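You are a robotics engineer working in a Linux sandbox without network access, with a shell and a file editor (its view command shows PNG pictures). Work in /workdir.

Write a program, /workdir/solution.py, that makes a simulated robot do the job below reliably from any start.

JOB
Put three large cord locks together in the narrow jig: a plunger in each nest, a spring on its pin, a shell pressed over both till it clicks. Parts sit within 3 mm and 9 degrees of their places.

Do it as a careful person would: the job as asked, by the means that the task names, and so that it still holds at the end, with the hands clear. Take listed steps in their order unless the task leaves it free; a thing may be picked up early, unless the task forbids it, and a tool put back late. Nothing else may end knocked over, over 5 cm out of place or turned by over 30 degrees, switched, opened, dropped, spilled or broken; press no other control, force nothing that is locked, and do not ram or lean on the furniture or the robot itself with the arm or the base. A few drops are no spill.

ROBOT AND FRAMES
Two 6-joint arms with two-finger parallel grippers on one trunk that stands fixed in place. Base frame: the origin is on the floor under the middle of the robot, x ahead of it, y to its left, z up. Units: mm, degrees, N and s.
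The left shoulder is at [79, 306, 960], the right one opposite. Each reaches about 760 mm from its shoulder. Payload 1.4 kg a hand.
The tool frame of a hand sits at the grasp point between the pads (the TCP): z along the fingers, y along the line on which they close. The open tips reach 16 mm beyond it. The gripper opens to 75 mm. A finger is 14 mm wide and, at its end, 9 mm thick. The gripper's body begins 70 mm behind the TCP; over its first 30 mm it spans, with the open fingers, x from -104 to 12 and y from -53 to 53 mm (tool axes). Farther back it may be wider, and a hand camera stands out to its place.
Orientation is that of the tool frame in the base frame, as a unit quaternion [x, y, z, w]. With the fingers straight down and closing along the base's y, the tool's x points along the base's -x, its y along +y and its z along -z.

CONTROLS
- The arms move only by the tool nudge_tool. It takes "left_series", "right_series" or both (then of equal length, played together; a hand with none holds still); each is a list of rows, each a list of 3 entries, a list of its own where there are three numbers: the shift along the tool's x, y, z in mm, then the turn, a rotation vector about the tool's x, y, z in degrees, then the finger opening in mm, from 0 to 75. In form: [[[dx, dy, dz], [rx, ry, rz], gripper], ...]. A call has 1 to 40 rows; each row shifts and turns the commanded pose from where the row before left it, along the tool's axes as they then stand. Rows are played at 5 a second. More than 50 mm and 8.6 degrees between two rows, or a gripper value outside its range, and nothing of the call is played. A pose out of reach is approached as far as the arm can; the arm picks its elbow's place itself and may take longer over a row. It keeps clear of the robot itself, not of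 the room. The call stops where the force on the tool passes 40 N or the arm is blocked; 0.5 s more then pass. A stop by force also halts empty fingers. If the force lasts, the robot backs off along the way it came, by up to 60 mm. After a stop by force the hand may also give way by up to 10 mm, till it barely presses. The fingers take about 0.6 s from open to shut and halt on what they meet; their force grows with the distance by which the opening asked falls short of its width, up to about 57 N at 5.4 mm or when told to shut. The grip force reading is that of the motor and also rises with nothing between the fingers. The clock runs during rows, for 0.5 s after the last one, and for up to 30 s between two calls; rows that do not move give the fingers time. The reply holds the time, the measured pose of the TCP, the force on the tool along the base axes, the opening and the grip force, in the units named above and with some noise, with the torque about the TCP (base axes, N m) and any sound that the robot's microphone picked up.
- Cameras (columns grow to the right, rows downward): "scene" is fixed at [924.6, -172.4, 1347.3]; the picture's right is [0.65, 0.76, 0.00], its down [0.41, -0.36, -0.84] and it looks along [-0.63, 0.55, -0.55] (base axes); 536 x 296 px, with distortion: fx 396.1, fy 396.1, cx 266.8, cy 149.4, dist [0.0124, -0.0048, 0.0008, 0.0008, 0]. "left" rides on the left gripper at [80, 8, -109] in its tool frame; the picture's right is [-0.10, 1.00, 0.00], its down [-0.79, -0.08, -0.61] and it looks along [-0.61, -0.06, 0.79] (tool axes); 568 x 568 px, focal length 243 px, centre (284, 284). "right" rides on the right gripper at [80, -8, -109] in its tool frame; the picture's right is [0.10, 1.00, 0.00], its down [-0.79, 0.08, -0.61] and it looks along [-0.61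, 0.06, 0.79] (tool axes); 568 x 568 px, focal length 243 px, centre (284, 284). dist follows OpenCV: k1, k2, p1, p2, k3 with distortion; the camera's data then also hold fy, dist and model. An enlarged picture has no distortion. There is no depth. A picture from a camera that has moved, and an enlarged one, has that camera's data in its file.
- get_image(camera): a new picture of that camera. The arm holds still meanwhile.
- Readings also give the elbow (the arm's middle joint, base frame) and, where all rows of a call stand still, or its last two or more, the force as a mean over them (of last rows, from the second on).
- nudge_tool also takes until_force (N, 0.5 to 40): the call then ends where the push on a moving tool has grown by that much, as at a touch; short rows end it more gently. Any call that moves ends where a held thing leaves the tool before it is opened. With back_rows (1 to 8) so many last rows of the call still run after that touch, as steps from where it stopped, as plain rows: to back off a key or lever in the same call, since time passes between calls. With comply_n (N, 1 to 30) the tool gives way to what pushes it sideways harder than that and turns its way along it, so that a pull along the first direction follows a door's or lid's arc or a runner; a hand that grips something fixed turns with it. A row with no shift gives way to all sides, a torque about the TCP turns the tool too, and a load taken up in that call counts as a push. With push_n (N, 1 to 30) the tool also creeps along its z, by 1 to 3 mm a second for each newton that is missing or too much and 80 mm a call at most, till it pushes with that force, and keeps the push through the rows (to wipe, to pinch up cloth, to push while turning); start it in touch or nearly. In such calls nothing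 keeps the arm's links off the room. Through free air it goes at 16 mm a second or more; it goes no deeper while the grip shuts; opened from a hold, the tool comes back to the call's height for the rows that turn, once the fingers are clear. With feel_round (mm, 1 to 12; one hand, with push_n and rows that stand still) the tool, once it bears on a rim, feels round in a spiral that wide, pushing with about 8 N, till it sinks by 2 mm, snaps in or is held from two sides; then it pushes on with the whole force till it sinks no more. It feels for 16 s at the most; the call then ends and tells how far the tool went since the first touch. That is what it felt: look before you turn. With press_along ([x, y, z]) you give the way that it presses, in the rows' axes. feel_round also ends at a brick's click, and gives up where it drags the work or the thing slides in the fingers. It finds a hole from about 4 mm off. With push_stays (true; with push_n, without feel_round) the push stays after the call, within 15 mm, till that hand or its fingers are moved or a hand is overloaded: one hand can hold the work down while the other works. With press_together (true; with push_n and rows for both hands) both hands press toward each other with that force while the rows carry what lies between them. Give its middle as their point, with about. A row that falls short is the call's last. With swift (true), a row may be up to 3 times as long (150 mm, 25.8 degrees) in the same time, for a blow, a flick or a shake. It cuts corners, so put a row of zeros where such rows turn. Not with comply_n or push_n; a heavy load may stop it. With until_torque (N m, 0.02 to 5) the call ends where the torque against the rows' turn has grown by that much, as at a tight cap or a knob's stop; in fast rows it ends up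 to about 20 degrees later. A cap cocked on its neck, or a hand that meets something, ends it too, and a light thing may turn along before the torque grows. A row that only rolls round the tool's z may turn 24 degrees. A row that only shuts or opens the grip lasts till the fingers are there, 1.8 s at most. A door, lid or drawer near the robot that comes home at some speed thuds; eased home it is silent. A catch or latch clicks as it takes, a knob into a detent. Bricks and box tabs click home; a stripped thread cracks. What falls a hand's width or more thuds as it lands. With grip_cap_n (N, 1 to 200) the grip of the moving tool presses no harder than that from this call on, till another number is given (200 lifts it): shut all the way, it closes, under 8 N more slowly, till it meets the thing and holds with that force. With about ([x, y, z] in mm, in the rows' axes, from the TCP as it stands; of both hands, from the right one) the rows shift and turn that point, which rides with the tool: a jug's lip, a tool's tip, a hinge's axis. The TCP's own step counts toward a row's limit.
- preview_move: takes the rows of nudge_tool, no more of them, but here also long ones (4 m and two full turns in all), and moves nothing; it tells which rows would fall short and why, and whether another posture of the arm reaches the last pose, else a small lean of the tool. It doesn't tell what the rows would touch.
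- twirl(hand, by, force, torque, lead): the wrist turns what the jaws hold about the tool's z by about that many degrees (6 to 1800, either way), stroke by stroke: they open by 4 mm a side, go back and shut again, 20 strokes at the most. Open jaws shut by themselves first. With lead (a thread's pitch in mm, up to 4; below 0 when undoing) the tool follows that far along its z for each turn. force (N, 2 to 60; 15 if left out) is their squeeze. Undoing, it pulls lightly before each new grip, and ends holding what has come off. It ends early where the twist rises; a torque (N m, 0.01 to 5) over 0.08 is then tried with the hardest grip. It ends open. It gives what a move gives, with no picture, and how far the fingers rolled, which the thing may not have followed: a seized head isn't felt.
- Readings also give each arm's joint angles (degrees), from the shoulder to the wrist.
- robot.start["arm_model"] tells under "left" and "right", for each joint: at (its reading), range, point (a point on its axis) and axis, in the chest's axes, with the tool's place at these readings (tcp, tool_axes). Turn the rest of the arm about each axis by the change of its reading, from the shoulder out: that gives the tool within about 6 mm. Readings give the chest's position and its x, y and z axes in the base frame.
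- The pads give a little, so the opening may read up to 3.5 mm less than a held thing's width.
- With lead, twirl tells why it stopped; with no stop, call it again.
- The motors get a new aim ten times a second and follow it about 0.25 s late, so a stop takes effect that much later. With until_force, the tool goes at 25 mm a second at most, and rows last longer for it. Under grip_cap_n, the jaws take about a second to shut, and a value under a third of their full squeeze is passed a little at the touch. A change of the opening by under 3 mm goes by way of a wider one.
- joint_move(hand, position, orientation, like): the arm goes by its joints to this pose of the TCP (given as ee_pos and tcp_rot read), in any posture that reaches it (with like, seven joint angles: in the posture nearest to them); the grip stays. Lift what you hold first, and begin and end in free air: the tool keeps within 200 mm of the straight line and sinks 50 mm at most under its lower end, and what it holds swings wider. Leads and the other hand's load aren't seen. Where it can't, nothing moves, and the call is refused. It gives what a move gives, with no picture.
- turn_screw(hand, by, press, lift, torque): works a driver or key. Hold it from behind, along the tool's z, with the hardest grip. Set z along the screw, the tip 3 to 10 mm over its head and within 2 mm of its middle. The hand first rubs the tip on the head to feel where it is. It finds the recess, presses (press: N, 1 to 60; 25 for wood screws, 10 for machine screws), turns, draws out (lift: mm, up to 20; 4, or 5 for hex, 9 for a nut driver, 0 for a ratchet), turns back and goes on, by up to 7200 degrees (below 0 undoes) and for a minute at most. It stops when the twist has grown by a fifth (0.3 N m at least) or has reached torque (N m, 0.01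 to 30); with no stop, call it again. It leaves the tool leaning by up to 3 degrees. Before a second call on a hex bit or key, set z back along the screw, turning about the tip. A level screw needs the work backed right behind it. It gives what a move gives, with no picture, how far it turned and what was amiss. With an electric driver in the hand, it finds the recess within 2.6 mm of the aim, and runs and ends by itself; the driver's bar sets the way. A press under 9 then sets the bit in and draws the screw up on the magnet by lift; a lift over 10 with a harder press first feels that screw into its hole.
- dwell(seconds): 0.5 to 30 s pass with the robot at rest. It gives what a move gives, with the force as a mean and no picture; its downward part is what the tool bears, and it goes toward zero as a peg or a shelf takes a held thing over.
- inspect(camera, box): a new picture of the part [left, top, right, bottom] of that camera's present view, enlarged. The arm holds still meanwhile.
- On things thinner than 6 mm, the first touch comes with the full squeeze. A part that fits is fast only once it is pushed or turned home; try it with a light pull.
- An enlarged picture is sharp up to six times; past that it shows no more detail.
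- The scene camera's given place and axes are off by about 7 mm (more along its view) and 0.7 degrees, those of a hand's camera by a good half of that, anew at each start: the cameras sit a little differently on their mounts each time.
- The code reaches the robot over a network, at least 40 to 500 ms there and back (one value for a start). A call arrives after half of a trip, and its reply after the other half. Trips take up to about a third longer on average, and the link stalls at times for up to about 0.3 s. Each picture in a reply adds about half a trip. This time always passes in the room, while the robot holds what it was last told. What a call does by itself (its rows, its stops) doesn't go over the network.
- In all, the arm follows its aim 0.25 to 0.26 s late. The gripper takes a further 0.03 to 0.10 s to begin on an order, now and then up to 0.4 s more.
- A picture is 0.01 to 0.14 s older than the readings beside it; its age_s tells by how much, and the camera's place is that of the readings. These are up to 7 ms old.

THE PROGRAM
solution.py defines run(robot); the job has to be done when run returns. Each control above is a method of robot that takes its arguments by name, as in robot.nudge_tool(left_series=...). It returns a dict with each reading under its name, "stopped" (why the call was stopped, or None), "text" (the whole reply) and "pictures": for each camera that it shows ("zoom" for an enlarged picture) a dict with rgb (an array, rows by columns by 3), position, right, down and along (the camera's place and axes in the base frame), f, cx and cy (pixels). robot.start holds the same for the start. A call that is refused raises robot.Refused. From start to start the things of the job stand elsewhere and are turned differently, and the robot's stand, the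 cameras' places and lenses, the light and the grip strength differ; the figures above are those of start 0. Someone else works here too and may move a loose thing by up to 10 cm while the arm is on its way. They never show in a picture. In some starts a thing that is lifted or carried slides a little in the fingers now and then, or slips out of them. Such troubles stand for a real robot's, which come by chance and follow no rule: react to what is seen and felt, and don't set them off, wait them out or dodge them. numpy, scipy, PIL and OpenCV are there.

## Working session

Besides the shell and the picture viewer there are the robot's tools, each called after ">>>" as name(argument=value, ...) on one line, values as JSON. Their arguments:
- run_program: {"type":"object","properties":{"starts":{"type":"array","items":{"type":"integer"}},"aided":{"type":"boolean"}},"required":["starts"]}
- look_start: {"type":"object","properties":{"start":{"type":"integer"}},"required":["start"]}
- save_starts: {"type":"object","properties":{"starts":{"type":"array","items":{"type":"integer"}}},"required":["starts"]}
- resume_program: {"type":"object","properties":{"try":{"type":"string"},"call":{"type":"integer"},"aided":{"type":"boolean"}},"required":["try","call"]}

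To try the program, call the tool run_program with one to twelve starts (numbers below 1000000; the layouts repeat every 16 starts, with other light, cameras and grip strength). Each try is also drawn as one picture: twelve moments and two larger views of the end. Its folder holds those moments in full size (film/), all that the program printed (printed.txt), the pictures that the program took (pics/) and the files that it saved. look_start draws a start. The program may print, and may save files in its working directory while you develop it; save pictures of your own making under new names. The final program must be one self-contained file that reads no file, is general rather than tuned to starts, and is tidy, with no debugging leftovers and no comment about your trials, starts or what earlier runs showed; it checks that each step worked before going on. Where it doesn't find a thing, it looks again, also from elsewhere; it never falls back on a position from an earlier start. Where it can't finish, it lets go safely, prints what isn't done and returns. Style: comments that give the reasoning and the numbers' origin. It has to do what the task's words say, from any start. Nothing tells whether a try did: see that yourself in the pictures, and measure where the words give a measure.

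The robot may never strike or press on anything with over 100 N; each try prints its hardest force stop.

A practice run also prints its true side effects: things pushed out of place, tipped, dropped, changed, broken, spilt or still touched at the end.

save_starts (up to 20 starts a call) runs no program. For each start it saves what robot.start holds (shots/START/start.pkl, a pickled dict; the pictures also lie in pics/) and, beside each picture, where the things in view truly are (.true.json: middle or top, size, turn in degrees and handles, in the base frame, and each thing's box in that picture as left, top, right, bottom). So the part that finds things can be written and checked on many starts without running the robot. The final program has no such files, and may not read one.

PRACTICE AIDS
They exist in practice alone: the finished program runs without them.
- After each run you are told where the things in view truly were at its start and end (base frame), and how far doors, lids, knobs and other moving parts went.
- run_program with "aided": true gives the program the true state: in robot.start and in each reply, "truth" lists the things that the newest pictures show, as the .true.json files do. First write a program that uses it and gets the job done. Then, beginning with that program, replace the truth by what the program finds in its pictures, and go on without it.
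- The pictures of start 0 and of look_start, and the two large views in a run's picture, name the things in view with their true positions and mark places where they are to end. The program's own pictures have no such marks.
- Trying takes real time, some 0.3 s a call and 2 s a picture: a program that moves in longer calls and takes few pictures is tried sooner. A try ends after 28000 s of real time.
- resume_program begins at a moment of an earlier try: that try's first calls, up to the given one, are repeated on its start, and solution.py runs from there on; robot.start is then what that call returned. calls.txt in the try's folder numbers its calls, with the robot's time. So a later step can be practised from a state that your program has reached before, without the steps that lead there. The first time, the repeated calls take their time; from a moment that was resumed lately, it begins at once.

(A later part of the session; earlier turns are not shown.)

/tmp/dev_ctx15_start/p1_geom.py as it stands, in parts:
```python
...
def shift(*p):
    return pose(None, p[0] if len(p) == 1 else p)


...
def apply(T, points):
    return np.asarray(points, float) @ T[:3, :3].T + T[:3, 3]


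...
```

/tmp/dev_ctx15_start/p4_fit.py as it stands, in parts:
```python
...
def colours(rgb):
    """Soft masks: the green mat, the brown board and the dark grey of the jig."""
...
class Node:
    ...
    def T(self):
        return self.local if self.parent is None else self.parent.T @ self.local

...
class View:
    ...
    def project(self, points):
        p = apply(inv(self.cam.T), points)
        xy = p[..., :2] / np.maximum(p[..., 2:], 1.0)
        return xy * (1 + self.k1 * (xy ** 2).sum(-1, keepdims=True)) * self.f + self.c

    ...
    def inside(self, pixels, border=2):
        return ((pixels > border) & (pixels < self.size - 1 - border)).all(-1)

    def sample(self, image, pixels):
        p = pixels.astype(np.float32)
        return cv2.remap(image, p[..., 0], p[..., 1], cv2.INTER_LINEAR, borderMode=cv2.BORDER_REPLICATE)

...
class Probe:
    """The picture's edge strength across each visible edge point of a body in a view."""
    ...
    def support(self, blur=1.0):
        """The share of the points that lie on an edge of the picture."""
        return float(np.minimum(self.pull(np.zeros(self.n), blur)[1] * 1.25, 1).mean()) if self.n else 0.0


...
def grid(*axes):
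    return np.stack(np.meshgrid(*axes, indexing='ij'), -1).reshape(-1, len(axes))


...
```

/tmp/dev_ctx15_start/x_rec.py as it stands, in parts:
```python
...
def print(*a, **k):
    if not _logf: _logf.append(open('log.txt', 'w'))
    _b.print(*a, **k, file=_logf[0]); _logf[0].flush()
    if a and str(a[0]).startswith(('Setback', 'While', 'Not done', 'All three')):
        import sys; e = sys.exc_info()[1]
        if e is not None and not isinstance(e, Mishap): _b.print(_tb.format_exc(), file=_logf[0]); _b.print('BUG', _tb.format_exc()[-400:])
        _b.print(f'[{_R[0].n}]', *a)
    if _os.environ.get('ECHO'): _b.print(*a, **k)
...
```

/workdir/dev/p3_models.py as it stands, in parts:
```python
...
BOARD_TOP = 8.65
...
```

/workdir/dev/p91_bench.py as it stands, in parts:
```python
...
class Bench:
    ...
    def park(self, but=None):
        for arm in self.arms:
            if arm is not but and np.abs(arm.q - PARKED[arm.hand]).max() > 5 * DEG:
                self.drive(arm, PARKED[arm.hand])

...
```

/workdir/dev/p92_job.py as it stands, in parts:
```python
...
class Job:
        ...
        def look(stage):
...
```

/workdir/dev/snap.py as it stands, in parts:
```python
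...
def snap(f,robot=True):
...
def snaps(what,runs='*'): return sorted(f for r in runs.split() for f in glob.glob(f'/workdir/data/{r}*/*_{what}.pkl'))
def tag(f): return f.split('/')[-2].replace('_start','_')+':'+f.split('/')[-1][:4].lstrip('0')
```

```bash
cd /workdir/dev; cat w8.py; cat snap.py; cat x_exp.py | head -120; sed -n 1,140p p8_find.py
```

```text
from snap import *
f=snaps('confirm','039_start35')[0]; print(f)
job,a,k=snap(f); B=job.bench; T0=B.board.T
whole, close = B.scene.look(), B.scene.look(B.board.T[:3, 3], 130)
ims=[]
for view,span in ((whole,125),(close,6)):
    p=Probe(view,B.board,B.things,4,4.0); print(p.n,p.whole,p.support())
    ims.append(draw(view,[B.board],2,step=3))
    s=slide_fit(view,B.board,span,span/4,B.things); p=Probe(view,B.board,B.things,4,4.0); print(s,showgap(B.board.T,T0),p.n,p.whole,p.support())
    ims.append(draw(view,[B.board],2,step=3)); B.board.reset(T0,None)
sheet(ims,2,size=760)
from env import *
import time
_recs={}
def calls(run):
    if run not in _recs:
        _recs.clear(); _recs[run]=loadrec(run)
    return _recs[run]
class Fake:
    """Gives the recorded replies from call n on, whatever is asked."""
    def __init__(s,run,n): s.start,s.L=calls(run); s.n=n
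    def __getattr__(s,name):
        def call(**k):
            nm,ko,r=s.L[s.n]; s.n+=1
            assert ko.get('camera')==k.get('camera'),(s.n,name,k,nm,ko.get('camera'))
            return r
        return call
def _vs(s,d):
    s.__dict__.update(d); s.fields,s.redrawn={},{}
    if 'tone' not in dir(View):
        tone=np.sqrt(s.rgb.astype(np.float32)*255+800); s.tone,s.grey=cv2.GaussianBlur(tone,(0,0),0.7),cv2.GaussianBlur(tone.mean(2),(0,0),0.45)
def snap(f,robot=True):
    run=f.split('/')[-2]; n=int(f.split('/')[-1][:4]); R=Fake(run,n) if robot else None
    class U(pickle.Unpickler):
        def find_class(s,m,name): return globals()[name] if m=='sol' else super().find_class(m,name)
        def persistent_load(s,p): return R if p=='ROBOT' else eval(p,globals())
    View.__setstate__=_vs
    try: job,a,k=U(open(f,'rb')).load()
    finally: del View.__setstate__
    for arm in job.bench.arms:
        if not hasattr(arm,'idle'): arm.idle=np.zeros(6,bool)
    if not hasattr(job.bench,'searched'): job.bench.searched=[]
    return job,a,k
def snaps(what,runs='*'): return sorted(f for r in runs.split() for f in glob.glob(f'/workdir/data/{r}*/*_{what}.pkl'))
def tag(f): return f.split('/')[-2].replace('_start','_')+':'+f.split('/')[-1][:4].lstrip('0')
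def _wrap(owner, name, before=None, after=None):
    g = owner if isinstance(owner, dict) else None
    f = g[name] if g else getattr(owner, name)
    def w(*a, **k):
        ctx = before(*a, **k) if before else None
        t0 = _time.process_time(); r = f(*a, **k)
        if after: after(r, ctx, _time.process_time() - t0, *a, **k)
        return r
    if g: g[name] = w
    else: setattr(owner, name, w)
_J = [None]; _M = {}
def _nm(b):
    B = _J[0].bench
    return b.kind.name[:2] if isinstance(b, Part) else 'jig' if b is B.jig else 'brd' if b is B.board else 'fng'
def _jig(T):
    return apply(inv(_J[0].bench.jig.T), T[:3, 3]).round(1)
def _part(p):
    return f'{p.kind.name} {_jig(p.T)} up {p.T[2, :3].round(1)} doubt {p.doubt:.1f} nest {p.nest} home {p.home}'
def _obs(r, ctx, t, sights, others=(), **k):
    bodies = list(dict.fromkeys(b for _, b, _ in sights)); views = list(dict.fromkeys(v for v, _, _ in sights))
    arm = _J[0].arm
    print('    obs', _R[0].n, ' '.join(_nm(b) + ('o' if v.size[1] > 400 else 's') + ('-' if x is None else f'{x * 100:.0f}') for (v, b, _), x in zip(sights, r)),
          *[f'| {_nm(b)} {showgap(b.local, b.prior)}' for b in bodies if isinstance(b, Part) and (norm(gap(b.local, b.prior)[:3]) > 0.8 or norm(gap(b.local, b.prior)[3:]) > 2 * DEG)],
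          *[f'| tool {showgap(a.tool.T, a.tool.prior)}' for a in _J[0].bench.arms if norm(gap(a.tool.T, a.tool.prior)[:3]) > 1.5])
    if arm is not None and arm.mount.cov is not None and len(views) > 1 and any(not isinstance(b, Part) for b in bodies):
        los = unit(FINGER_TIP * Z - arm.mount.local[:3, 3]); _M.setdefault(arm, arm.mount.prior[:3, 3]); _logf[0].seek(_logf[0].tell() - 1)
        print(f' m{(arm.mount.local[:3, 3] - _M[arm]) @ los:.1f}{(arm.mount.local[:3, :3] @ arm.camera.node.local[:3, 3]) @ los:+.1f}')
    shot(_R[0].n, sorted(views, key=lambda v: -v.size[1]), bodies)
_wrap(globals(), 'observe', after=_obs)
_wrap(globals(), 'seek_in_plane', after=lambda r, c, t, views, kind, T, frame, *a: print('    seek', kind.name, round(r[0], 2), miss(pose(frame[:3, :3], T[:3, 3]), r[1] @ inv(T) @ pose(frame[:3, :3], T[:3, 3])).round(1), f'cpu {t:.1f}'))
def _spr(r, c, t, view, plunger, others):
    side = unit(np.cross(plunger.T[:3, 2], plunger.T[:3, 3] - view.cam.T[:3, 3])); axis = apply(plunger.T, np.linspace(15.45, 19.64, 9)[:, None] * Z)
    w = view.sample(view.wires(plunger.T).tone[..., 0], view.project(axis + np.array([-1.5, 0, 1.5, -7, -6, 6, 7])[:, None, None] * side)).mean(1) / 100
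    print('    spring?', r, w.round(2))
_wrap(globals(), 'least_slide', after=lambda r, c, t, v, T: print('    slid', r))
_wrap(globals(), 'spring_shows', after=_spr)
_wrap(globals(), 'best_order', after=lambda r, c, t, b: print('order', [k.name[:2] + str(n) for k, n in r], f'cpu {t:.0f}'))
_wrap(Bench, 'fix', after=lambda r, c, t, s, arm: print('   fix', _R[0].n, arm.hand, round(r, 2)))
_wrap(Bench, 'survey', after=lambda r, c, t, s: print('survey', _R[0].n, s.jig.T[:3, 3].round(), 'board', _jig(s.board.T), 'leaflet', _jig(s.leaflet.T), f'cpu {t:.0f}'))
_wrap(Bench, 'track', lambda s: (s.board.T, s.leaflet.T), lambda r, c, t, s: [print('   MOVED', n, showgap(b.T, T)) for n, b, T in zip(('board', 'leaflet'), (s.board, s.leaflet), c) if not np.allclose(b.T, T)])
def _note(r, old, t, s, view, sure):
    print('  note', _R[0].n, f'cpu {t:.0f}', 'unsure', s.unsure)
    for p in old:
        if p not in s.parts: print('   gone', _part(p))
    for p in s.parts:
        if p not in old: print('   found', _part(p))
    cv2.imwrite(f'n{_R[0].n:04d}.jpg', draw(view, s.things)[..., ::-1])
_wrap(Bench, 'note', lambda s, v, sure: list(s.parts), _note)
_wrap(Bench, 'review', lambda s, n: print(f'review t={_R[0].t:.0f}'))
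_wrap(Bench, 'examine', after=lambda r, c, t, s, nest, arm=None: print('  examine', _R[0].n, nest, [(p.kind.name, p.home, p.clicked, str(miss(s.jig.T @ shift((nest - 1) * NEST_PITCH, 0, p.kind.seat), p.T)[:3].round(1))) for p in s.parts if p.nest == nest]))
def _gr(g, c, t, s, parts, grudge):
    if g is None: return print('  NO GRASP', s.last.min())
    T = g.part.T @ g.grip
    print(f'  grasp {g.arm.hand} cost {g.cost:.1f} (seat {s.last.min():.1f}) {_jig(g.part.T)} axis {g.axis.round(1)} tilt {np.arccos(-T[2, 2]) / DEG:.0f} rough {g.rough} stroke {g.stroke} cpu {t:.0f}')
_wrap(Planner, 'grasp', after=_gr)
_wrap(Planner, 'target', after=lambda r, c, t, s, arm, part, sc: print(f'  target t={_R[0].t:.0f} final {r[1]} {_jig(r[0])} up {r[0][2, :3].round(1)} tilt {np.arccos(-(r[0] @ inv(part.local))[2, 2]) / DEG:.0f} cpu {t:.0f}'))
_wrap(Job, 'fetch', lambda s, kind, nest: print(f'FETCH {kind.name} {nest} t={_R[0].t:.0f} call {_R[0].n}'))
_wrap(Job, 'confirm', after=lambda r, c, t, s, part: print('  confirm', _R[0].n, _part(r), 'moved', gap(r.T, part.T)[:3].round(1)))
_wrap(Job, 'put_away', lambda s: print('  PUT AWAY'))
_wrap(Arm, 'grip', after=lambda r, c, t, s, o: print('   grip', _R[0].n, round(o, 1), s.width, s.sounds[-1] if s.sounds[-1] != 'None' else ''))
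_wrap(Arm, 'bear_down', after=lambda r, c, t, s, a, b: print('   bear', _R[0].n, b, s.force, s.sounds[-1]))
_wrap(Arm, 'slide', after=lambda r, c, t, s, d, p=0: print('   slide', _R[0].n, d.round(1), s.force, s.sounds[-1]))
_ap = Job.approach
def _approach(s, goal, point, axes, stages, leeway, pace, look):
    arm, key = s.arm, stages[:3][-1][0]
    def lk(stage):
        look(stage); h = stages[stage][0]; A = arm.raked(goal(key), point, h - key) if h > key else goal(h); F = pose(axes(), apply(A, point))
        print(f'   at {h:.1f} miss', miss(F, arm.tool.T @ inv(A) @ F).round(1), f'side {arm.aside(A, point):.1f} F{arm.force[2]:.0f} n{_N[0]}', arm.sounds[-1] if arm.sounds[-1] != 'None' else ''); _N[0] = 0
    _N[0] = 0
    r = _ap(s, goal, point, axes, stages, leeway, pace, lk)
    if not r: print('   BLOCKED')
    return r
Job.approach = _approach
_N = [0]
_wrap(Arm, 'follow', lambda *a, **k: _N.__setitem__(0, _N[0] + 1))
def begin(robot, old=None):
    _R[0] = Rec(robot, old); _J[0] = Job(_R[0]); return _J[0]
# ----------------------------------------------------------------------------
# Finding the board and the jig.
# ----------------------------------------------------------------------------
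def slab_guesses(view, inner, outer, z, half, count):
    """Poses on the table of a rectangle, z high, that has the colour `inner` with `outer` round it."""
    cell, reach = 5.0, 130
    steps = np.arange(-reach, reach + 1) * cell
    guesses, scores = [], []
    size = (2 * np.round(np.array(half) / cell) + 1).astype(int)
    for yaw in np.arange(0, 180, 4) * DEG:
        # Squares round the middle of the arms' common reach, along the rectangle's own axes.
        points = apply(pose(rot(Z * yaw), [450, 0, z]), grid(steps, steps, [0.0])).reshape(len(steps), -1, 3)
        uv = view.project(points)
        a, b = (view.sample(m, uv) * view.inside(uv) for m in (inner, outer))
        within, around = ([cv2.boxFilter(m, -1, tuple(int(n) for n in s[::-1]), normalize=False) for m in (a, b)]
                          for s in (size, size + 6))
        rim = np.prod(size + 6) - np.prod(size)
        score = within[0] / np.prod(size) + (0.5 * (around[1] - within[1]) - (around[0] - within[0])) / rim
        for i, j in zip(*np.nonzero((score == cv2.dilate(score, np.ones((9, 9)))) & (score > 0.3))):
            guesses.append([*points[i, j, :2], yaw / DEG * 2])
            scores.append(score[i, j])
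    if not guesses:
        return []
    guesses = np.array(guesses)
    return [pose(rot(Z * guesses[k, 2] / 2 * DEG), [*guesses[k, :2], 0])
            for k in peaks(guesses, np.array(scores), 30, count)]


def slide_fit(view, body, span, span_deg, others=()):
    """Search round a body's pose on its level with the camera held still, then fit it. Returns its support."""
    view, start, cov = view.frozen(), body.T, spread([20, 20, 0.01], [0.01, 0.01, 10])
    # Over more than about 35 mm the body's looks change too much for one search.
    count, results = int(span / 36) + 1, [(0.0, start)]
    for x, y in grid(*[(2 * np.arange(count) + 1 - count) * span / count] * 2):
        body.reset(shift(x, y, 0) @ start, cov)
        probe, first, reach = Probe(view, body, others, 2, 3.0), body.T, 1.15 * span / count
        if probe.n < max(0.25 * probe.whole, 20):
            continue
        centre = first[:3, 3]
        step = max(1.5 / view.scale(centre), reach / 12)
        moves = grid(*[np.arange(-reach, reach + 0.1, step)] * 2, np.linspace(-span_deg, span_deg, 13) * DEG)
        R = Rotation.from_rotvec(moves[:, 2:] * Z).as_matrix().transpose(0, 2, 1)
        pick = np.linspace(0, probe.n - 1, 120).astype(int)
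        scores = view.match((probe.points[pick] - centre) @ R + centre + (moves * [1, 1, 0])[:, None],
                            probe.directions[pick] @ R, max(1, round(0.7 * step * view.scale(centre))))
        for k in peaks(moves * [1, 1, 100], scores, 2.5 * step, 3):
            body.reset(nudged(first, np.r_[moves[k, :2], 0, 0, 0, moves[k, 2]]), cov)
            results.append((mean_support(fit([(view, body)], others, (2.5, 1.5, 1), 4.0)), body.T))
    support, T = max(results, key=lambda r: r[0])
    body.reset(T, cov)
    return support


# ----------------------------------------------------------------------------
# Finding the parts.
# ----------------------------------------------------------------------------
class Part(Node):
    def __init__(self, kind, T, cov, parent=None):
        super().__init__(T, kind.shape, cov, parent)
        self.kind = kind
        self.nest = None                      # its number, once the part is in one
        self.home = False                     # it sits there as it should
        self.clicked = False
        self.doubt = 0.0                      # a cost that lets other parts go first

    def turned(self, by):
        """A copy, turned about its own axes."""
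        part = copy.copy(self)
        part.local, part.prior = self.local @ pose(rot(by)), self.prior @ pose(rot(by))
        return part


def lying_spread(kind, R, mm, deg):
    """How a resting part may differ from a guess: only an upright shell can rock, in its own plane."""
    cov = spread([mm, mm, 0.3], [0.5, 0.5, 0.01 if kind is SPRING and abs(R[2, 2]) > 0.5 else deg])
    if kind is SHELL and abs(R[2, 1]) < 0.5:
        cov[3:, 3:] += np.outer(R[:, 1], R[:, 1]) * (6 * DEG) ** 2
    return cov


def coverage(view, part, mask, others):
    """The mean of a mask over the part's visible bulk, and in a band round its outline."""
    points = apply(part.T, part.shape.corners[:, None] * np.array([0.45, 0.8])[:, None]).reshape(-1, 3)
    points = points[view.inside(view.project(points)) & ~view.blocked(points, others, part)]
    if len(points) < 12:
        return 0.0, 0.0
    hull = cv2.convexHull(view.project(apply(part.T, part.shape.corners)).astype(np.float32))[:, 0]
    band = hull + unit(hull - hull.mean(0)) * 3 * view.scale(part.T[:3, 3])
    return tuple(float(view.sample(mask, p[None]).mean()) for p in (view.project(points), band))


def judge(view, part, others):
    """How well a view bears a part out: as a share, and as mm of edge seen beyond what chance gives.

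    The share is None if the view shows too little of the part.
    """
    probe = part.shape.probe(view, part, others, 4, 3.0)
    if probe.n < max(0.3 * probe.whole, 10) or not view.inside(view.project(apply(part.T, part.shape.corners))).all():
        return None, 0.0
    scale = view.scale(part.T[:3, 3])
    if part.kind is SPRING:
        inside, around = coverage(view, part, probe.view.tone[..., 0] / 100, others)
        share = probe.support() * np.clip((inside - around) / 0.45, 0, 1)
    else:
        share = probe.support(max(1.0, 0.17 * scale))
    return share, (share - 0.55) * probe.n * max(3.0 / scale, 0.25)


def guess_poses(view, spot, kind):
    """Slide a kind's outline round a spot in all its resting poses: the best (score, turn, pixel)."""
    eye, pixel = view.cam.T[:3, 3], view.project(spot)
    reach = max(0.8 * kind.half.max(), 9) * view.scale(spot)
    step = max(reach / 13, 1.5)
    shifts, guesses = grid(*[np.arange(-reach, reach, step)] * 2), []
    for rest, span in kind.rests:
        yaws, scores, middles = np.arange(0, span, 12 * DEG), [], []
        for yaw in yaws:
            T = pose(rot(Z * yaw) @ rest, spot)
            points, directions, _ = kind.shape.samples(apply(inv(T), eye), kind.half.max() / 6)
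            points = apply(T, points)
            uv = view.project(points)
            across = unit(view.project(points + directions @ T[:3, :3].T) - uv)[:, ::-1] * [1, -1]
            seen = view.wires(T) if kind is SPRING else view
            score = seen.agreement(uv + shifts[:, None], across, max(round(0.7 * step), 1))
            scores.append(score.max())
            middles.append(pixel + shifts[score.argmax()])
        guesses += [(scores[k], rot(Z * yaws[k]) @ rest, middles[k])
                    for k in peaks(yaws[:, None], np.array(scores), 30 * DEG, 4 if span > 4 else 2)]
    return [g for g in guesses if g[0] > 0.65 * max(g[0] for g in guesses)]


def identify(views, spot, kinds, levels, others, hint=None):
    """The part of these kinds that best explains the views round a spot, or None. The first view leads.

    levels(point, margin, lying) gives the heights of the surfaces that a part may rest on near a point.
    `hint` is the part that was last known to be there.
    """
    view, best, most = views[0], None, -5.0
    blurs = np.array([1.2, 0.7, 0.4]) * np.clip(view.scale(spot), 2.5, 4)
    guesses = [(kind, *guess) for kind in kinds for guess in guess_poses(view, spot, kind)]
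```

```bash
cd /workdir/dev; grep -n "LINK_BALL\|limbs\|def link_shape\|def finger_shape\|def hand_shape" p*.py; grep -n "def colours" -A22 p4_fit.py; grep -n "class Probe" -A95 p4_fit.py; ls /workdir/data
```

```text
p3_models.py:121:def finger_shape(width):
p3_models.py:130:def hand_shape(width):
p6_arm.py:27:LINK_BALL = np.r_[box(28, 28, 28), 48 * np.eye(3), -48 * np.eye(3)]
p6_arm.py:141:        self.limbs = Node(np.eye(4))
p6_arm.py:174:        self.limbs.shape = Shape()
p6_arm.py:177:            self.limbs.shape.solid(np.r_[a + LINK_BALL, b + LINK_BALL], edges=False)
p91_bench.py:20:        self.blockers = self.furniture + [n for arm in self.arms for n in (arm.body, arm.limbs)]
13:def colours(rgb):
14-    """Soft masks: the green mat, the brown board and the dark grey of the jig."""
15-    r, g, b = (cv2.GaussianBlur(rgb.astype(np.float32), (0, 0), 0.7) + 5).transpose(2, 0, 1)
16-    light = (r + g + b) / 3
17-    green = np.clip(((g - r) / light - 0.10) / 0.12, 0, 1)
18-    brown = np.clip(((r - g) / light - 0.08) / 0.10, 0, 1) * np.clip(((g - b) / light + 0.02) / 0.08, 0, 1)
19-    grey = (np.clip((0.30 - (np.abs(g - r) + np.abs(g - b)) / light) / 0.12, 0, 1)
20-            * np.clip((170 - light) / 40, 0, 1))
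21-    return green, brown, grey
22-
23-
24-class Node:
25-    """A pose, in its parent's frame if it has one, and its covariance (None: it is given)."""
26-
27-    def __init__(self, T, shape=None, cov=None, parent=None):
28-        self.shape, self.parent = shape, parent
29-        self.reset(T, cov)
30-
31-    def reset(self, T, cov):
32-        self.local, self.prior, self.cov, self.prior_cov = T, T, cov, cov
33-
34-    def loosen(self, mm, deg):
35-        """Take the last fit as the prior of the next, allowing for so much change."""
188:class Probe:
189-    """The picture's edge strength across each visible edge point of a body in a view."""
190-
191-    def __init__(self, view, body, others, reach, step=5.0, soft=0.0):
192-        self.view, self.body, self.soft = view, body, soft * view.scale(body.T[:3, 3])
193-        reach = max(reach, 2.5 * self.soft + 2)
194-        eye = view.cam.T[:3, 3]
195-        step = max(step / view.scale(body.T[:3, 3]), 0.25)
196-        p, d, out = body.shape.samples(apply(inv(body.T), eye), step)
197-        p, d, out = apply(body.T, p), d @ body.T[:3, :3].T, out @ body.T[:3, :3].T
198-        keep = view.inside(view.project(p)) & ((p - eye) @ view.cam.T[:3, 2] > 20)
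199-        self.whole = int(keep.sum())
200-        keep[keep] = ~view.blocked(p[keep], others, body)
201-        p, d, out = p[keep], d[keep], out[keep]
202-        self.n, self.points, self.directions = len(p), p, d
203-        if self.n < 3:
204-            self.n = 0
205-            return
206-        self.uv = view.project(p)
207-        along = unit(view.project(p + 0.1 * d) - self.uv)
208-        self.across = along[:, ::-1] * [1, -1]
209-        self.lever = pull = view.lever(p, self.across)
210-        self.offsets = np.arange(-reach, reach + 0.1, 0.5 if reach < 8 else 1.0)
211-        grid = self.uv[:, None] + self.across[:, None] * self.offsets[None, :, None]
212-        slope = sum(view.sample(view.tone, grid + s * 0.75 * self.across[:, None] + t * along[:, None]) * s
213-                    for s in (-1, 1) for t in (-1.5, 0, 1.5)) / 3
214-        strength = np.linalg.norm(slope, axis=2) / np.sqrt(3)
215-        side = np.sign(((np.cross(d, unit(p - eye)) * out).sum(1))
216-                       * (np.cross(d, unit(p - eye)) * pull).sum(1))
217-        strength[slope.sum(2) * side[:, None] > 0] *= 0.35
218-        # Only ridges count, each at its own sub-pixel place.
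219-        left, mid, right = strength[:, :-2], strength[:, 1:-1], strength[:, 2:]
220-        ridge = (mid >= left) & (mid > right)
221-        fine = 0.5 * (left - right) / np.minimum(left - 2 * mid + right, -1e-6)
222-        self.places = self.offsets[1:-1] + np.clip(fine, -0.5, 0.5) * (self.offsets[1] - self.offsets[0])
223-        # Grain gives slopes of 1 to 2 levels; from about 8 on an edge is certain.
224-        self.weights = np.where(ridge, mid ** 3 / (mid ** 3 + 6.0 ** 3) * (1 + mid / 60), 0.0)
225-
226-    def seek(self, span):
227-        """Pull toward the shift of the whole outline, up to span mm, that suits the picture best."""
228-        reach = min(span * self.view.scale(self.body.T[:3, 3]), 90)
229-        step = max(1.5, reach / 22)
230-        shifts = grid(*[np.arange(-reach, reach + 0.1, step)] * 2)
231-        pick = np.linspace(0, self.n - 1, min(self.n, 160)).astype(int)
232-        scores = self.view.agreement(self.uv[pick] + shifts[:, None], self.across[pick], round(step * 0.8))
233-        # Along a straight edge all shifts score alike: a slight bias keeps the least of them.
234-        best = shifts[(scores - 0.04 * (shifts ** 2).sum(1) / reach ** 2).argmax()]
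235-        self.places, self.weights = (self.across @ best)[:, None], None
236-
237-    def pull(self, moved, blur):
238-        """Per point: where the edge is expected, given the points have moved so, and how surely."""
239-        if self.weights is None:
240-            return self.places[:, 0], np.ones(self.n)
241-        w = self.weights * np.exp(-0.5 * ((self.places - moved[:, None]) / max(blur, self.soft)) ** 2)
242-        total = w.sum(1)
243-        return (w * self.places).sum(1) / (total + 1e-9), total / (total + 0.25)
244-
245-    def support(self, blur=1.0):
246-        """The share of the points that lie on an edge of the picture."""
247-        return float(np.minimum(self.pull(np.zeros(self.n), blur)[1] * 1.25, 1).mean()) if self.n else 0.0
248-
249-
250-def free_nodes(pairs):
251-    return list(dict.fromkeys(n for view, body in pairs for n in view.cam.lineage() + body.lineage()
252-                              if n.cov is not None))
253-
254-
255-def remember(nodes):
256-    """A function that puts these nodes back as they are now."""
257-    saved = [(n, n.local, n.cov) for n in nodes]
258-
259-    def restore():
260-        for n, local, cov in saved:
261-            n.local, n.cov = local, cov
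262-    return restore
263-
264-
265-def fit(pairs, others=(), blurs=(4, 2, 1), step=5.0, seek=0.0):
266-    """Move the free nodes till the shapes lie on the pictures' edges. pairs: (view, body).
267-
268-    Each round probes the pictures anew and pulls every edge point toward the ridges within
269-    about `blur` pixels. With `seek`, a first round looks for the last outline up to so many mm off.
270-    Returns the last probes, taken at the result.
271-    """
272-    bodies = list(dict.fromkeys([b for _, b in pairs] + list(others)))
273-    nodes = free_nodes(pairs)
274-    slot = {n: slice(6 * k, 6 * k + 6) for k, n in enumerate(nodes)}
275-    size = 6 * len(nodes)
276-    for turn, blur in enumerate(([2] if seek else []) + list(blurs) if nodes else ()):
277-        probes = [b.shape.probe(v, b, bodies, 2.5 * blur + 2, step) for v, b in pairs]
278-        if seek and not turn and probes[-1].n:
279-            probes[-1].seek(seek)
280-        probes = [p for p in probes if p.n]
281-        H0, g0, rows = np.zeros((size, size)), np.zeros(size), []
282-        for n in nodes:
283-            H0[slot[n], slot[n]] = np.linalg.inv(n.prior_cov)
027_start6
028_start20
028_start22
029_start37
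029_start44
035_start41
036_start39
037_start33
037_start34
038_start47
039_start35
```

```bash
cd /workdir/dev; grep -H "MOVED" /workdir/runs/03*/*.txt 2>/dev/null | grep -v calls | awk '{print}' | cut -c1-150 | awk 'NR<=80'; ls /workdir/runs/039_start35 | head; ls /workdir/data/*/ | grep -c confirm; grep -n "^BOARD\|^LEAFLET\|^NEXT_LEAFLET\|^BOARD_HOLDERS\|^WORK\|^MAT" -A2 p3_models.py p7_space.py | head -50; sed -n 160,182p p6_arm.py; sed -n 118,150p p3_models.py
```

```text
/workdir/runs/034_start53/log.txt:   MOVED board [2.4 1.8 0. ] [ 0.   0.  -1.4]
/workdir/runs/039_start35/log.txt:   MOVED board [60.8 60.5 -0. ] [-0.  -0.  -3.9]
calls.txt
film
film.png
log.txt
n0026.jpg
n0050.jpg
n0189.jpg
n0314.jpg
n0412.jpg
n0417.jpg
111
p3_models.py:8:BOARD_TOP = 8.65
p3_models.py-9-PLUNGER_HALF = np.array([15.33, 3.12, 11.4])
p3_models.py-10-SHELL_HALF = np.array([20.83, 6.48, 14.04])
--
p3_models.py:64:BOARD_HOLDERS = [((x - a, x + a), (y - b, y + b), (BOARD_TOP, top)) for x in (-75.4, 0, 75.4)
p3_models.py-65-                 for a, y, b, top in ((14.45, 46.45, 2.9, 31.05), (1.2, 2.0, 1.2, 16.15), (18.8, -43.7, 5.8, 14.65))]
p3_models.py-66-
--
p3_models.py:162:MAT = (-700, 280), (-320, 400)
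p3_models.py:163:WORK = (-310, 280), (-309, 200)
p3_models.py-164-SIDEBOARD = (290, 800), (-97, 900), (0, 320)
p3_models.py-165-SIDEBOARD_PIECES = ((307, 800), (-82, 900), (0, 296)), ((290, 800), (-97, 900), (296, 320))
--
p3_models.py:167:NEXT_LEAFLET = shift(-487, 192, 0)
p3_models.py-168-# The robot's cross bar and mast, in the base frame.
p3_models.py-169-CROSS_BAR = (-165, 165), (-430, 430), (785, 850)
            self.error.add(self.q, self.travel, after - before,
                           after @ gap(tool.local, self.read) - before @ gap(tool.prior, self.read))
        mount, lens = self.mount, self.camera.node
        mount.reset(*((mount.local, mount.cov + lens.prior_cov * 0.02) if self.cross_checked
                      else (mount.prior, mount.prior_cov)))
        lens.reset(lens.prior, lens.prior_cov)
        self.cross_checked = False
        moved = gap(read, self.read)
        self.travel += max(norm(moved[:3]) + 60 * norm(moved[3:]) - 0.4, 0)
        self.read, self.q = read, self.chain.inverse(read)[0]
        self.offset, cov = self.error.predict(self.q, self.travel)
        # Under a load the arm bends unread, by about 2 mm for 15 N. Nothing is learned from that.
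        self.bent = self.load > TOUCH
        tool.reset(nudged(read, self.offset), cov + self.bent * spread(0.13 * self.load, 0.03 * self.load))
        self.limbs.shape = Shape()
        bones = self.chain.skeleton(self.q)
        for a, b in zip(bones, bones[1:]):
            self.limbs.shape.solid(np.r_[a + LINK_BALL, b + LINK_BALL], edges=False)

    def calibrate(self):
        """Find the camera's true place on the hand from how it sees the fingers, open and nearly shut."""
        camera = Node(self.given_mount, cov=spread(4, 0.5))
        wide = View(self.robot.start['pictures'][self.hand], camera), Node(np.eye(4), finger_shape(75))
                   [(5.2, 0, 16), (5.95, 2.76, 16), (-5.0, 2.3, 16), (-5.2, -0.13, 16)]])


def finger_shape(width):
    shape = Shape()
    for side in (-1, 1):
        root, knee, tip = (FINGER + Y * width / 2) * [1, side, 1]
        shape.solid(np.r_[root, knee], crease=180).solid(np.r_[knee, tip], crease=180)
    shape.cuts = [([-200, -200, -200], [200, 200, -25]), ([-200, -200, -13.2], [200, 200, -12.4])]
    return shape


def hand_shape(width):
    """The fingers with the gripper's body behind them, for what they hide."""
    shape = finger_shape(width)
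    # Grey on the grey jig, a fit that is one edge off still has two thirds of its points on edges.
    shape.least = 0.7
    for side in (-1, 1):
        shape.solid(box((-91, 9), side * (width / 2 + np.array([0, 23.5])), (-68, -49.5)), edges=False)
    return shape.solid(box((-93, 9), 35, (-83, -68)), edges=False).solid(
        np.r_[disc(32, -83, x=-44), disc(36, -260, x=-44)], edges=False)


class Coil(Shape):
    """A spring has no outline of its own: it is fitted as a cylinder to the patch of its wires."""

    def probe(self, view, body, *rest):
        # The patch's border is only good to 0.6 mm: both sides must keep pulling.
        return Probe(view.wires(body.T), body, *rest, soft=0.6)


def leaflet_shape():
    """An A3 sheet that leans back by 30 degrees on a stand."""
```

```bash
cd /workdir/dev; cp -r /workdir/dev /tmp/dev_ctx16_start 2>/dev/null; pkill -f dump.py; cat > w9.py <<'EOF'
from snap import *
import sys
def tints(view, T):
    green, brown, _ = colours(view.rgb)
    uv = view.project(apply(T, grid(np.arange(-108, 109, 4), np.arange(-62, 63, 4), [BOARD_TOP])))
    return [round(float((view.sample(m, uv[None])[0] * view.inside(uv)).mean()),3) for m in (brown, green)]
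fs=snaps('confirm')+snaps('review')
import random; random.seed(0)
for f in sorted(fs):
    if random.random()>0.3 and '039' not in f: continue
    try:
        job,a,k=snap(f); B=job.bench
        if 'review' in f: B.park()
        whole, close = B.scene.look(), B.scene.look(B.board.T[:3, 3], 130)
    except Exception as e:
        print(tag(f),'err',repr(e)[:60]); continue
    out=[]
    for view,th in ((whole,B.leaflet),(whole,B.board),(close,B.board)):
        p=Probe(view,th,B.things,4,4.0); out.append(f'{p.n/max(p.whole,1):.2f}/{p.support():.2f}')
    print(tag(f),f[-11:-4],*out,tints(whole,B.board.T),tints(close,B.board.T),'x20',tints(close,B.board.T@shift(20,0,0)),'y-10',tints(close,B.board.T@shift(0,-10,0)),flush=True)
EOF
OMP_NUM_THREADS=1 timeout 300 python w9.py
```

```text
027_6:51 err IndexError('list index out of range')
027_6:287 err IndexError('list index out of range')
027_6:404 err IndexError('list index out of range')
028_20:287 _review 0.78/0.96 1.00/0.94 1.00/0.93 [0.947, 0.0] [0.987, 0.0] x20 [0.919, 0.072] y-10 [0.928, 0.062]
028_20:531 confirm 0.78/0.97 1.00/0.85 1.00/0.67 [0.93, 0.009] [0.951, 0.014] x20 [0.916, 0.056] y-10 [0.919, 0.048]
028_20:712 _review 0.78/0.97 1.00/0.94 1.00/0.92 [0.955, 0.0] [0.995, 0.0] x20 [0.924, 0.073] y-10 [0.934, 0.062]
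028_22:113 _review 0.82/1.00 0.97/0.90 0.98/0.93 [0.864, 0.0] [0.914, 0.0] x20 [0.846, 0.073] y-10 [0.856, 0.062]
028_22:174 confirm 0.82/1.00 0.95/0.92 0.95/0.93 [0.861, 0.0] [0.911, 0.0] x20 [0.846, 0.073] y-10 [0.851, 0.055]
028_22:295 confirm 0.80/0.93 0.73/0.90 0.73/0.88 [0.629, 0.0] [0.65, 0.0] x20 [0.628, 0.073] y-10 [0.634, 0.06]
028_22:331 confirm 0.82/1.00 0.97/0.92 0.96/0.92 [0.944, 0.0] [0.979, 0.0] x20 [0.92, 0.073] y-10 [0.917, 0.054]
028_22:442 confirm 0.82/0.95 0.99/0.91 0.99/0.93 [0.95, 0.0] [0.984, 0.0] x20 [0.92, 0.073] y-10 [0.925, 0.062]
028_22:540 confirm 0.82/1.00 0.85/0.92 0.84/0.92 [0.844, 0.0] [0.88, 0.0] x20 [0.835, 0.073] y-10 [0.814, 0.039]
029_37:342 confirm 0.78/1.00 0.98/0.95 0.98/0.95 [0.929, 0.0] [0.968, 0.0] x20 [0.902, 0.068] y-10 [0.909, 0.053]
029_37:381 confirm 0.78/1.00 0.98/0.95 0.98/0.95 [0.928, 0.0] [0.968, 0.0] x20 [0.902, 0.068] y-10 [0.908, 0.054]
029_37:405 confirm 0.78/1.00 0.98/0.96 0.98/0.95 [0.928, 0.0] [0.967, 0.0] x20 [0.902, 0.068] y-10 [0.908, 0.053]
029_37:506 _review 0.78/1.00 0.98/0.96 0.98/0.95 [0.927, 0.0] [0.967, 0.0] x20 [0.902, 0.068] y-10 [0.908, 0.054]
029_44:399 confirm 1.00/1.00 0.98/0.94 0.98/0.95 [0.926, 0.0] [0.983, 0.0] x20 [0.895, 0.082] y-10 [0.909, 0.056]
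029_44:529 confirm 1.00/1.00 1.00/0.92 1.00/0.95 [0.923, 0.0] [0.98, 0.0] x20 [0.892, 0.09] y-10 [0.905, 0.062]
029_44:1054 confirm 1.00/1.00 1.00/0.93 1.00/0.95 [0.926, 0.0] [0.984, 0.0] x20 [0.896, 0.09] y-10 [0.91, 0.063]
029_44:1252 _review 1.00/1.00 1.00/0.93 1.00/0.95 [0.923, 0.0] [0.981, 0.0] x20 [0.893, 0.09] y-10 [0.906, 0.063]
029_44:1314 confirm 1.00/0.95 0.69/0.90 0.69/0.90 [0.792, 0.0] [0.831, 0.0] x20 [0.743, 0.0] y-10 [0.771, 0.051]
029_44:1338 confirm 1.00/1.00 1.00/0.93 1.00/0.93 [0.87, 0.0] [0.926, 0.0] x20 [0.837, 0.079] y-10 [0.851, 0.063]
035_41:34 confirm 1.00/1.00 0.75/0.89 0.74/0.90 [0.694, 0.0] [0.721, 0.0] x20 [0.705, 0.052] y-10 [0.651, 0.018]
035_41:64 confirm 1.00/1.00 1.00/0.92 1.00/0.94 [0.958, 0.0] [0.994, 0.0] x20 [0.924, 0.052] y-10 [0.933, 0.063]
036_39:11 _review 0.87/0.93 1.00/0.99 1.00/0.97 [0.956, 0.001] [0.986, 0.0] x20 [0.897, 0.083] y-10 [0.948, 0.033]
036_39:207 confirm 0.86/0.92 0.99/0.99 0.99/0.97 [0.946, 0.001] [0.98, 0.0] x20 [0.891, 0.078] y-10 [0.936, 0.029]
037_33:52 confirm 1.00/0.85 0.55/0.94 0.56/0.90 [0.453, 0.0] [0.5, 0.0] x20 [0.466, 0.071] y-10 [0.428, 0.004]
037_33:90 confirm 1.00/0.86 0.84/0.92 0.85/0.95 [0.791, 0.0] [0.843, 0.0] x20 [0.804, 0.071] y-10 [0.807, 0.062]
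037_34:11 _review 0.80/0.97 1.00/0.93 1.00/0.92 [0.93, 0.001] [0.983, 0.0] x20 [0.916, 0.07] y-10 [0.922, 0.052]
037_34:30 confirm 0.80/0.98 0.51/0.93 0.51/0.84 [0.369, 0.001] [0.403, 0.0] x20 [0.409, 0.058] y-10 [0.33, 0.007]
037_34:36 confirm 0.80/0.98 0.98/0.93 0.98/0.93 [0.93, 0.001] [0.983, 0.0] x20 [0.916, 0.07] y-10 [0.922, 0.052]
037_34:156 confirm 0.52/0.95 0.98/0.94 0.98/0.93 [0.928, 0.001] [0.983, 0.0] x20 [0.915, 0.07] y-10 [0.921, 0.052]
037_34:247 confirm 0.80/0.97 0.39/0.93 0.39/0.93 [0.258, 0.001] [0.296, 0.0] x20 [0.245, 0.023] y-10 [0.306, 0.052]
037_34:293 _review 0.80/0.97 0.98/0.94 0.98/0.93 [0.929, 0.001] [0.983, 0.0] x20 [0.916, 0.07] y-10 [0.922, 0.052]
038_47:11 _review 0.79/0.98 1.00/0.90 1.00/0.89 [0.933, 0.0] [0.963, 0.0] x20 [0.899, 0.071] y-10 [0.901, 0.062]
038_47:127 confirm 0.79/0.99 0.99/0.90 0.99/0.88 [0.959, 0.0] [0.986, 0.0] x20 [0.922, 0.071] y-10 [0.924, 0.062]
039_35:11 _review 0.76/0.98 1.00/0.91 1.00/0.90 [0.9, 0.0] [0.95, 0.0] x20 [0.88, 0.069] y-10 [0.882, 0.062]
039_35:30 confirm 0.76/0.98 0.45/0.50 0.47/0.41 [0.129, 0.0] [0.129, 0.0] x20 [0.129, 0.0] y-10 [0.116, 0.031]
039_35:34 _review 0.76/0.98 0.78/0.72 0.77/0.46 [0.298, 0.362] [0.316, 0.375] x20 [0.308, 0.391] y-10 [0.378, 0.375]
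039_35:52 confirm 0.76/0.98 0.43/0.71 0.43/0.52 [0.067, 0.305] [0.079, 0.317] x20 [0.059, 0.28] y-10 [0.078, 0.314]
039_35:77 confirm 0.76/1.00 0.78/0.70 0.77/0.45 [0.297, 0.362] [0.316, 0.375] x20 [0.308, 0.392] y-10 [0.378, 0.375]
039_35:86 confirm 0.72/0.89 0.78/0.71 0.77/0.46 [0.297, 0.363] [0.316, 0.376] x20 [0.308, 0.392] y-10 [0.378, 0.376]
```

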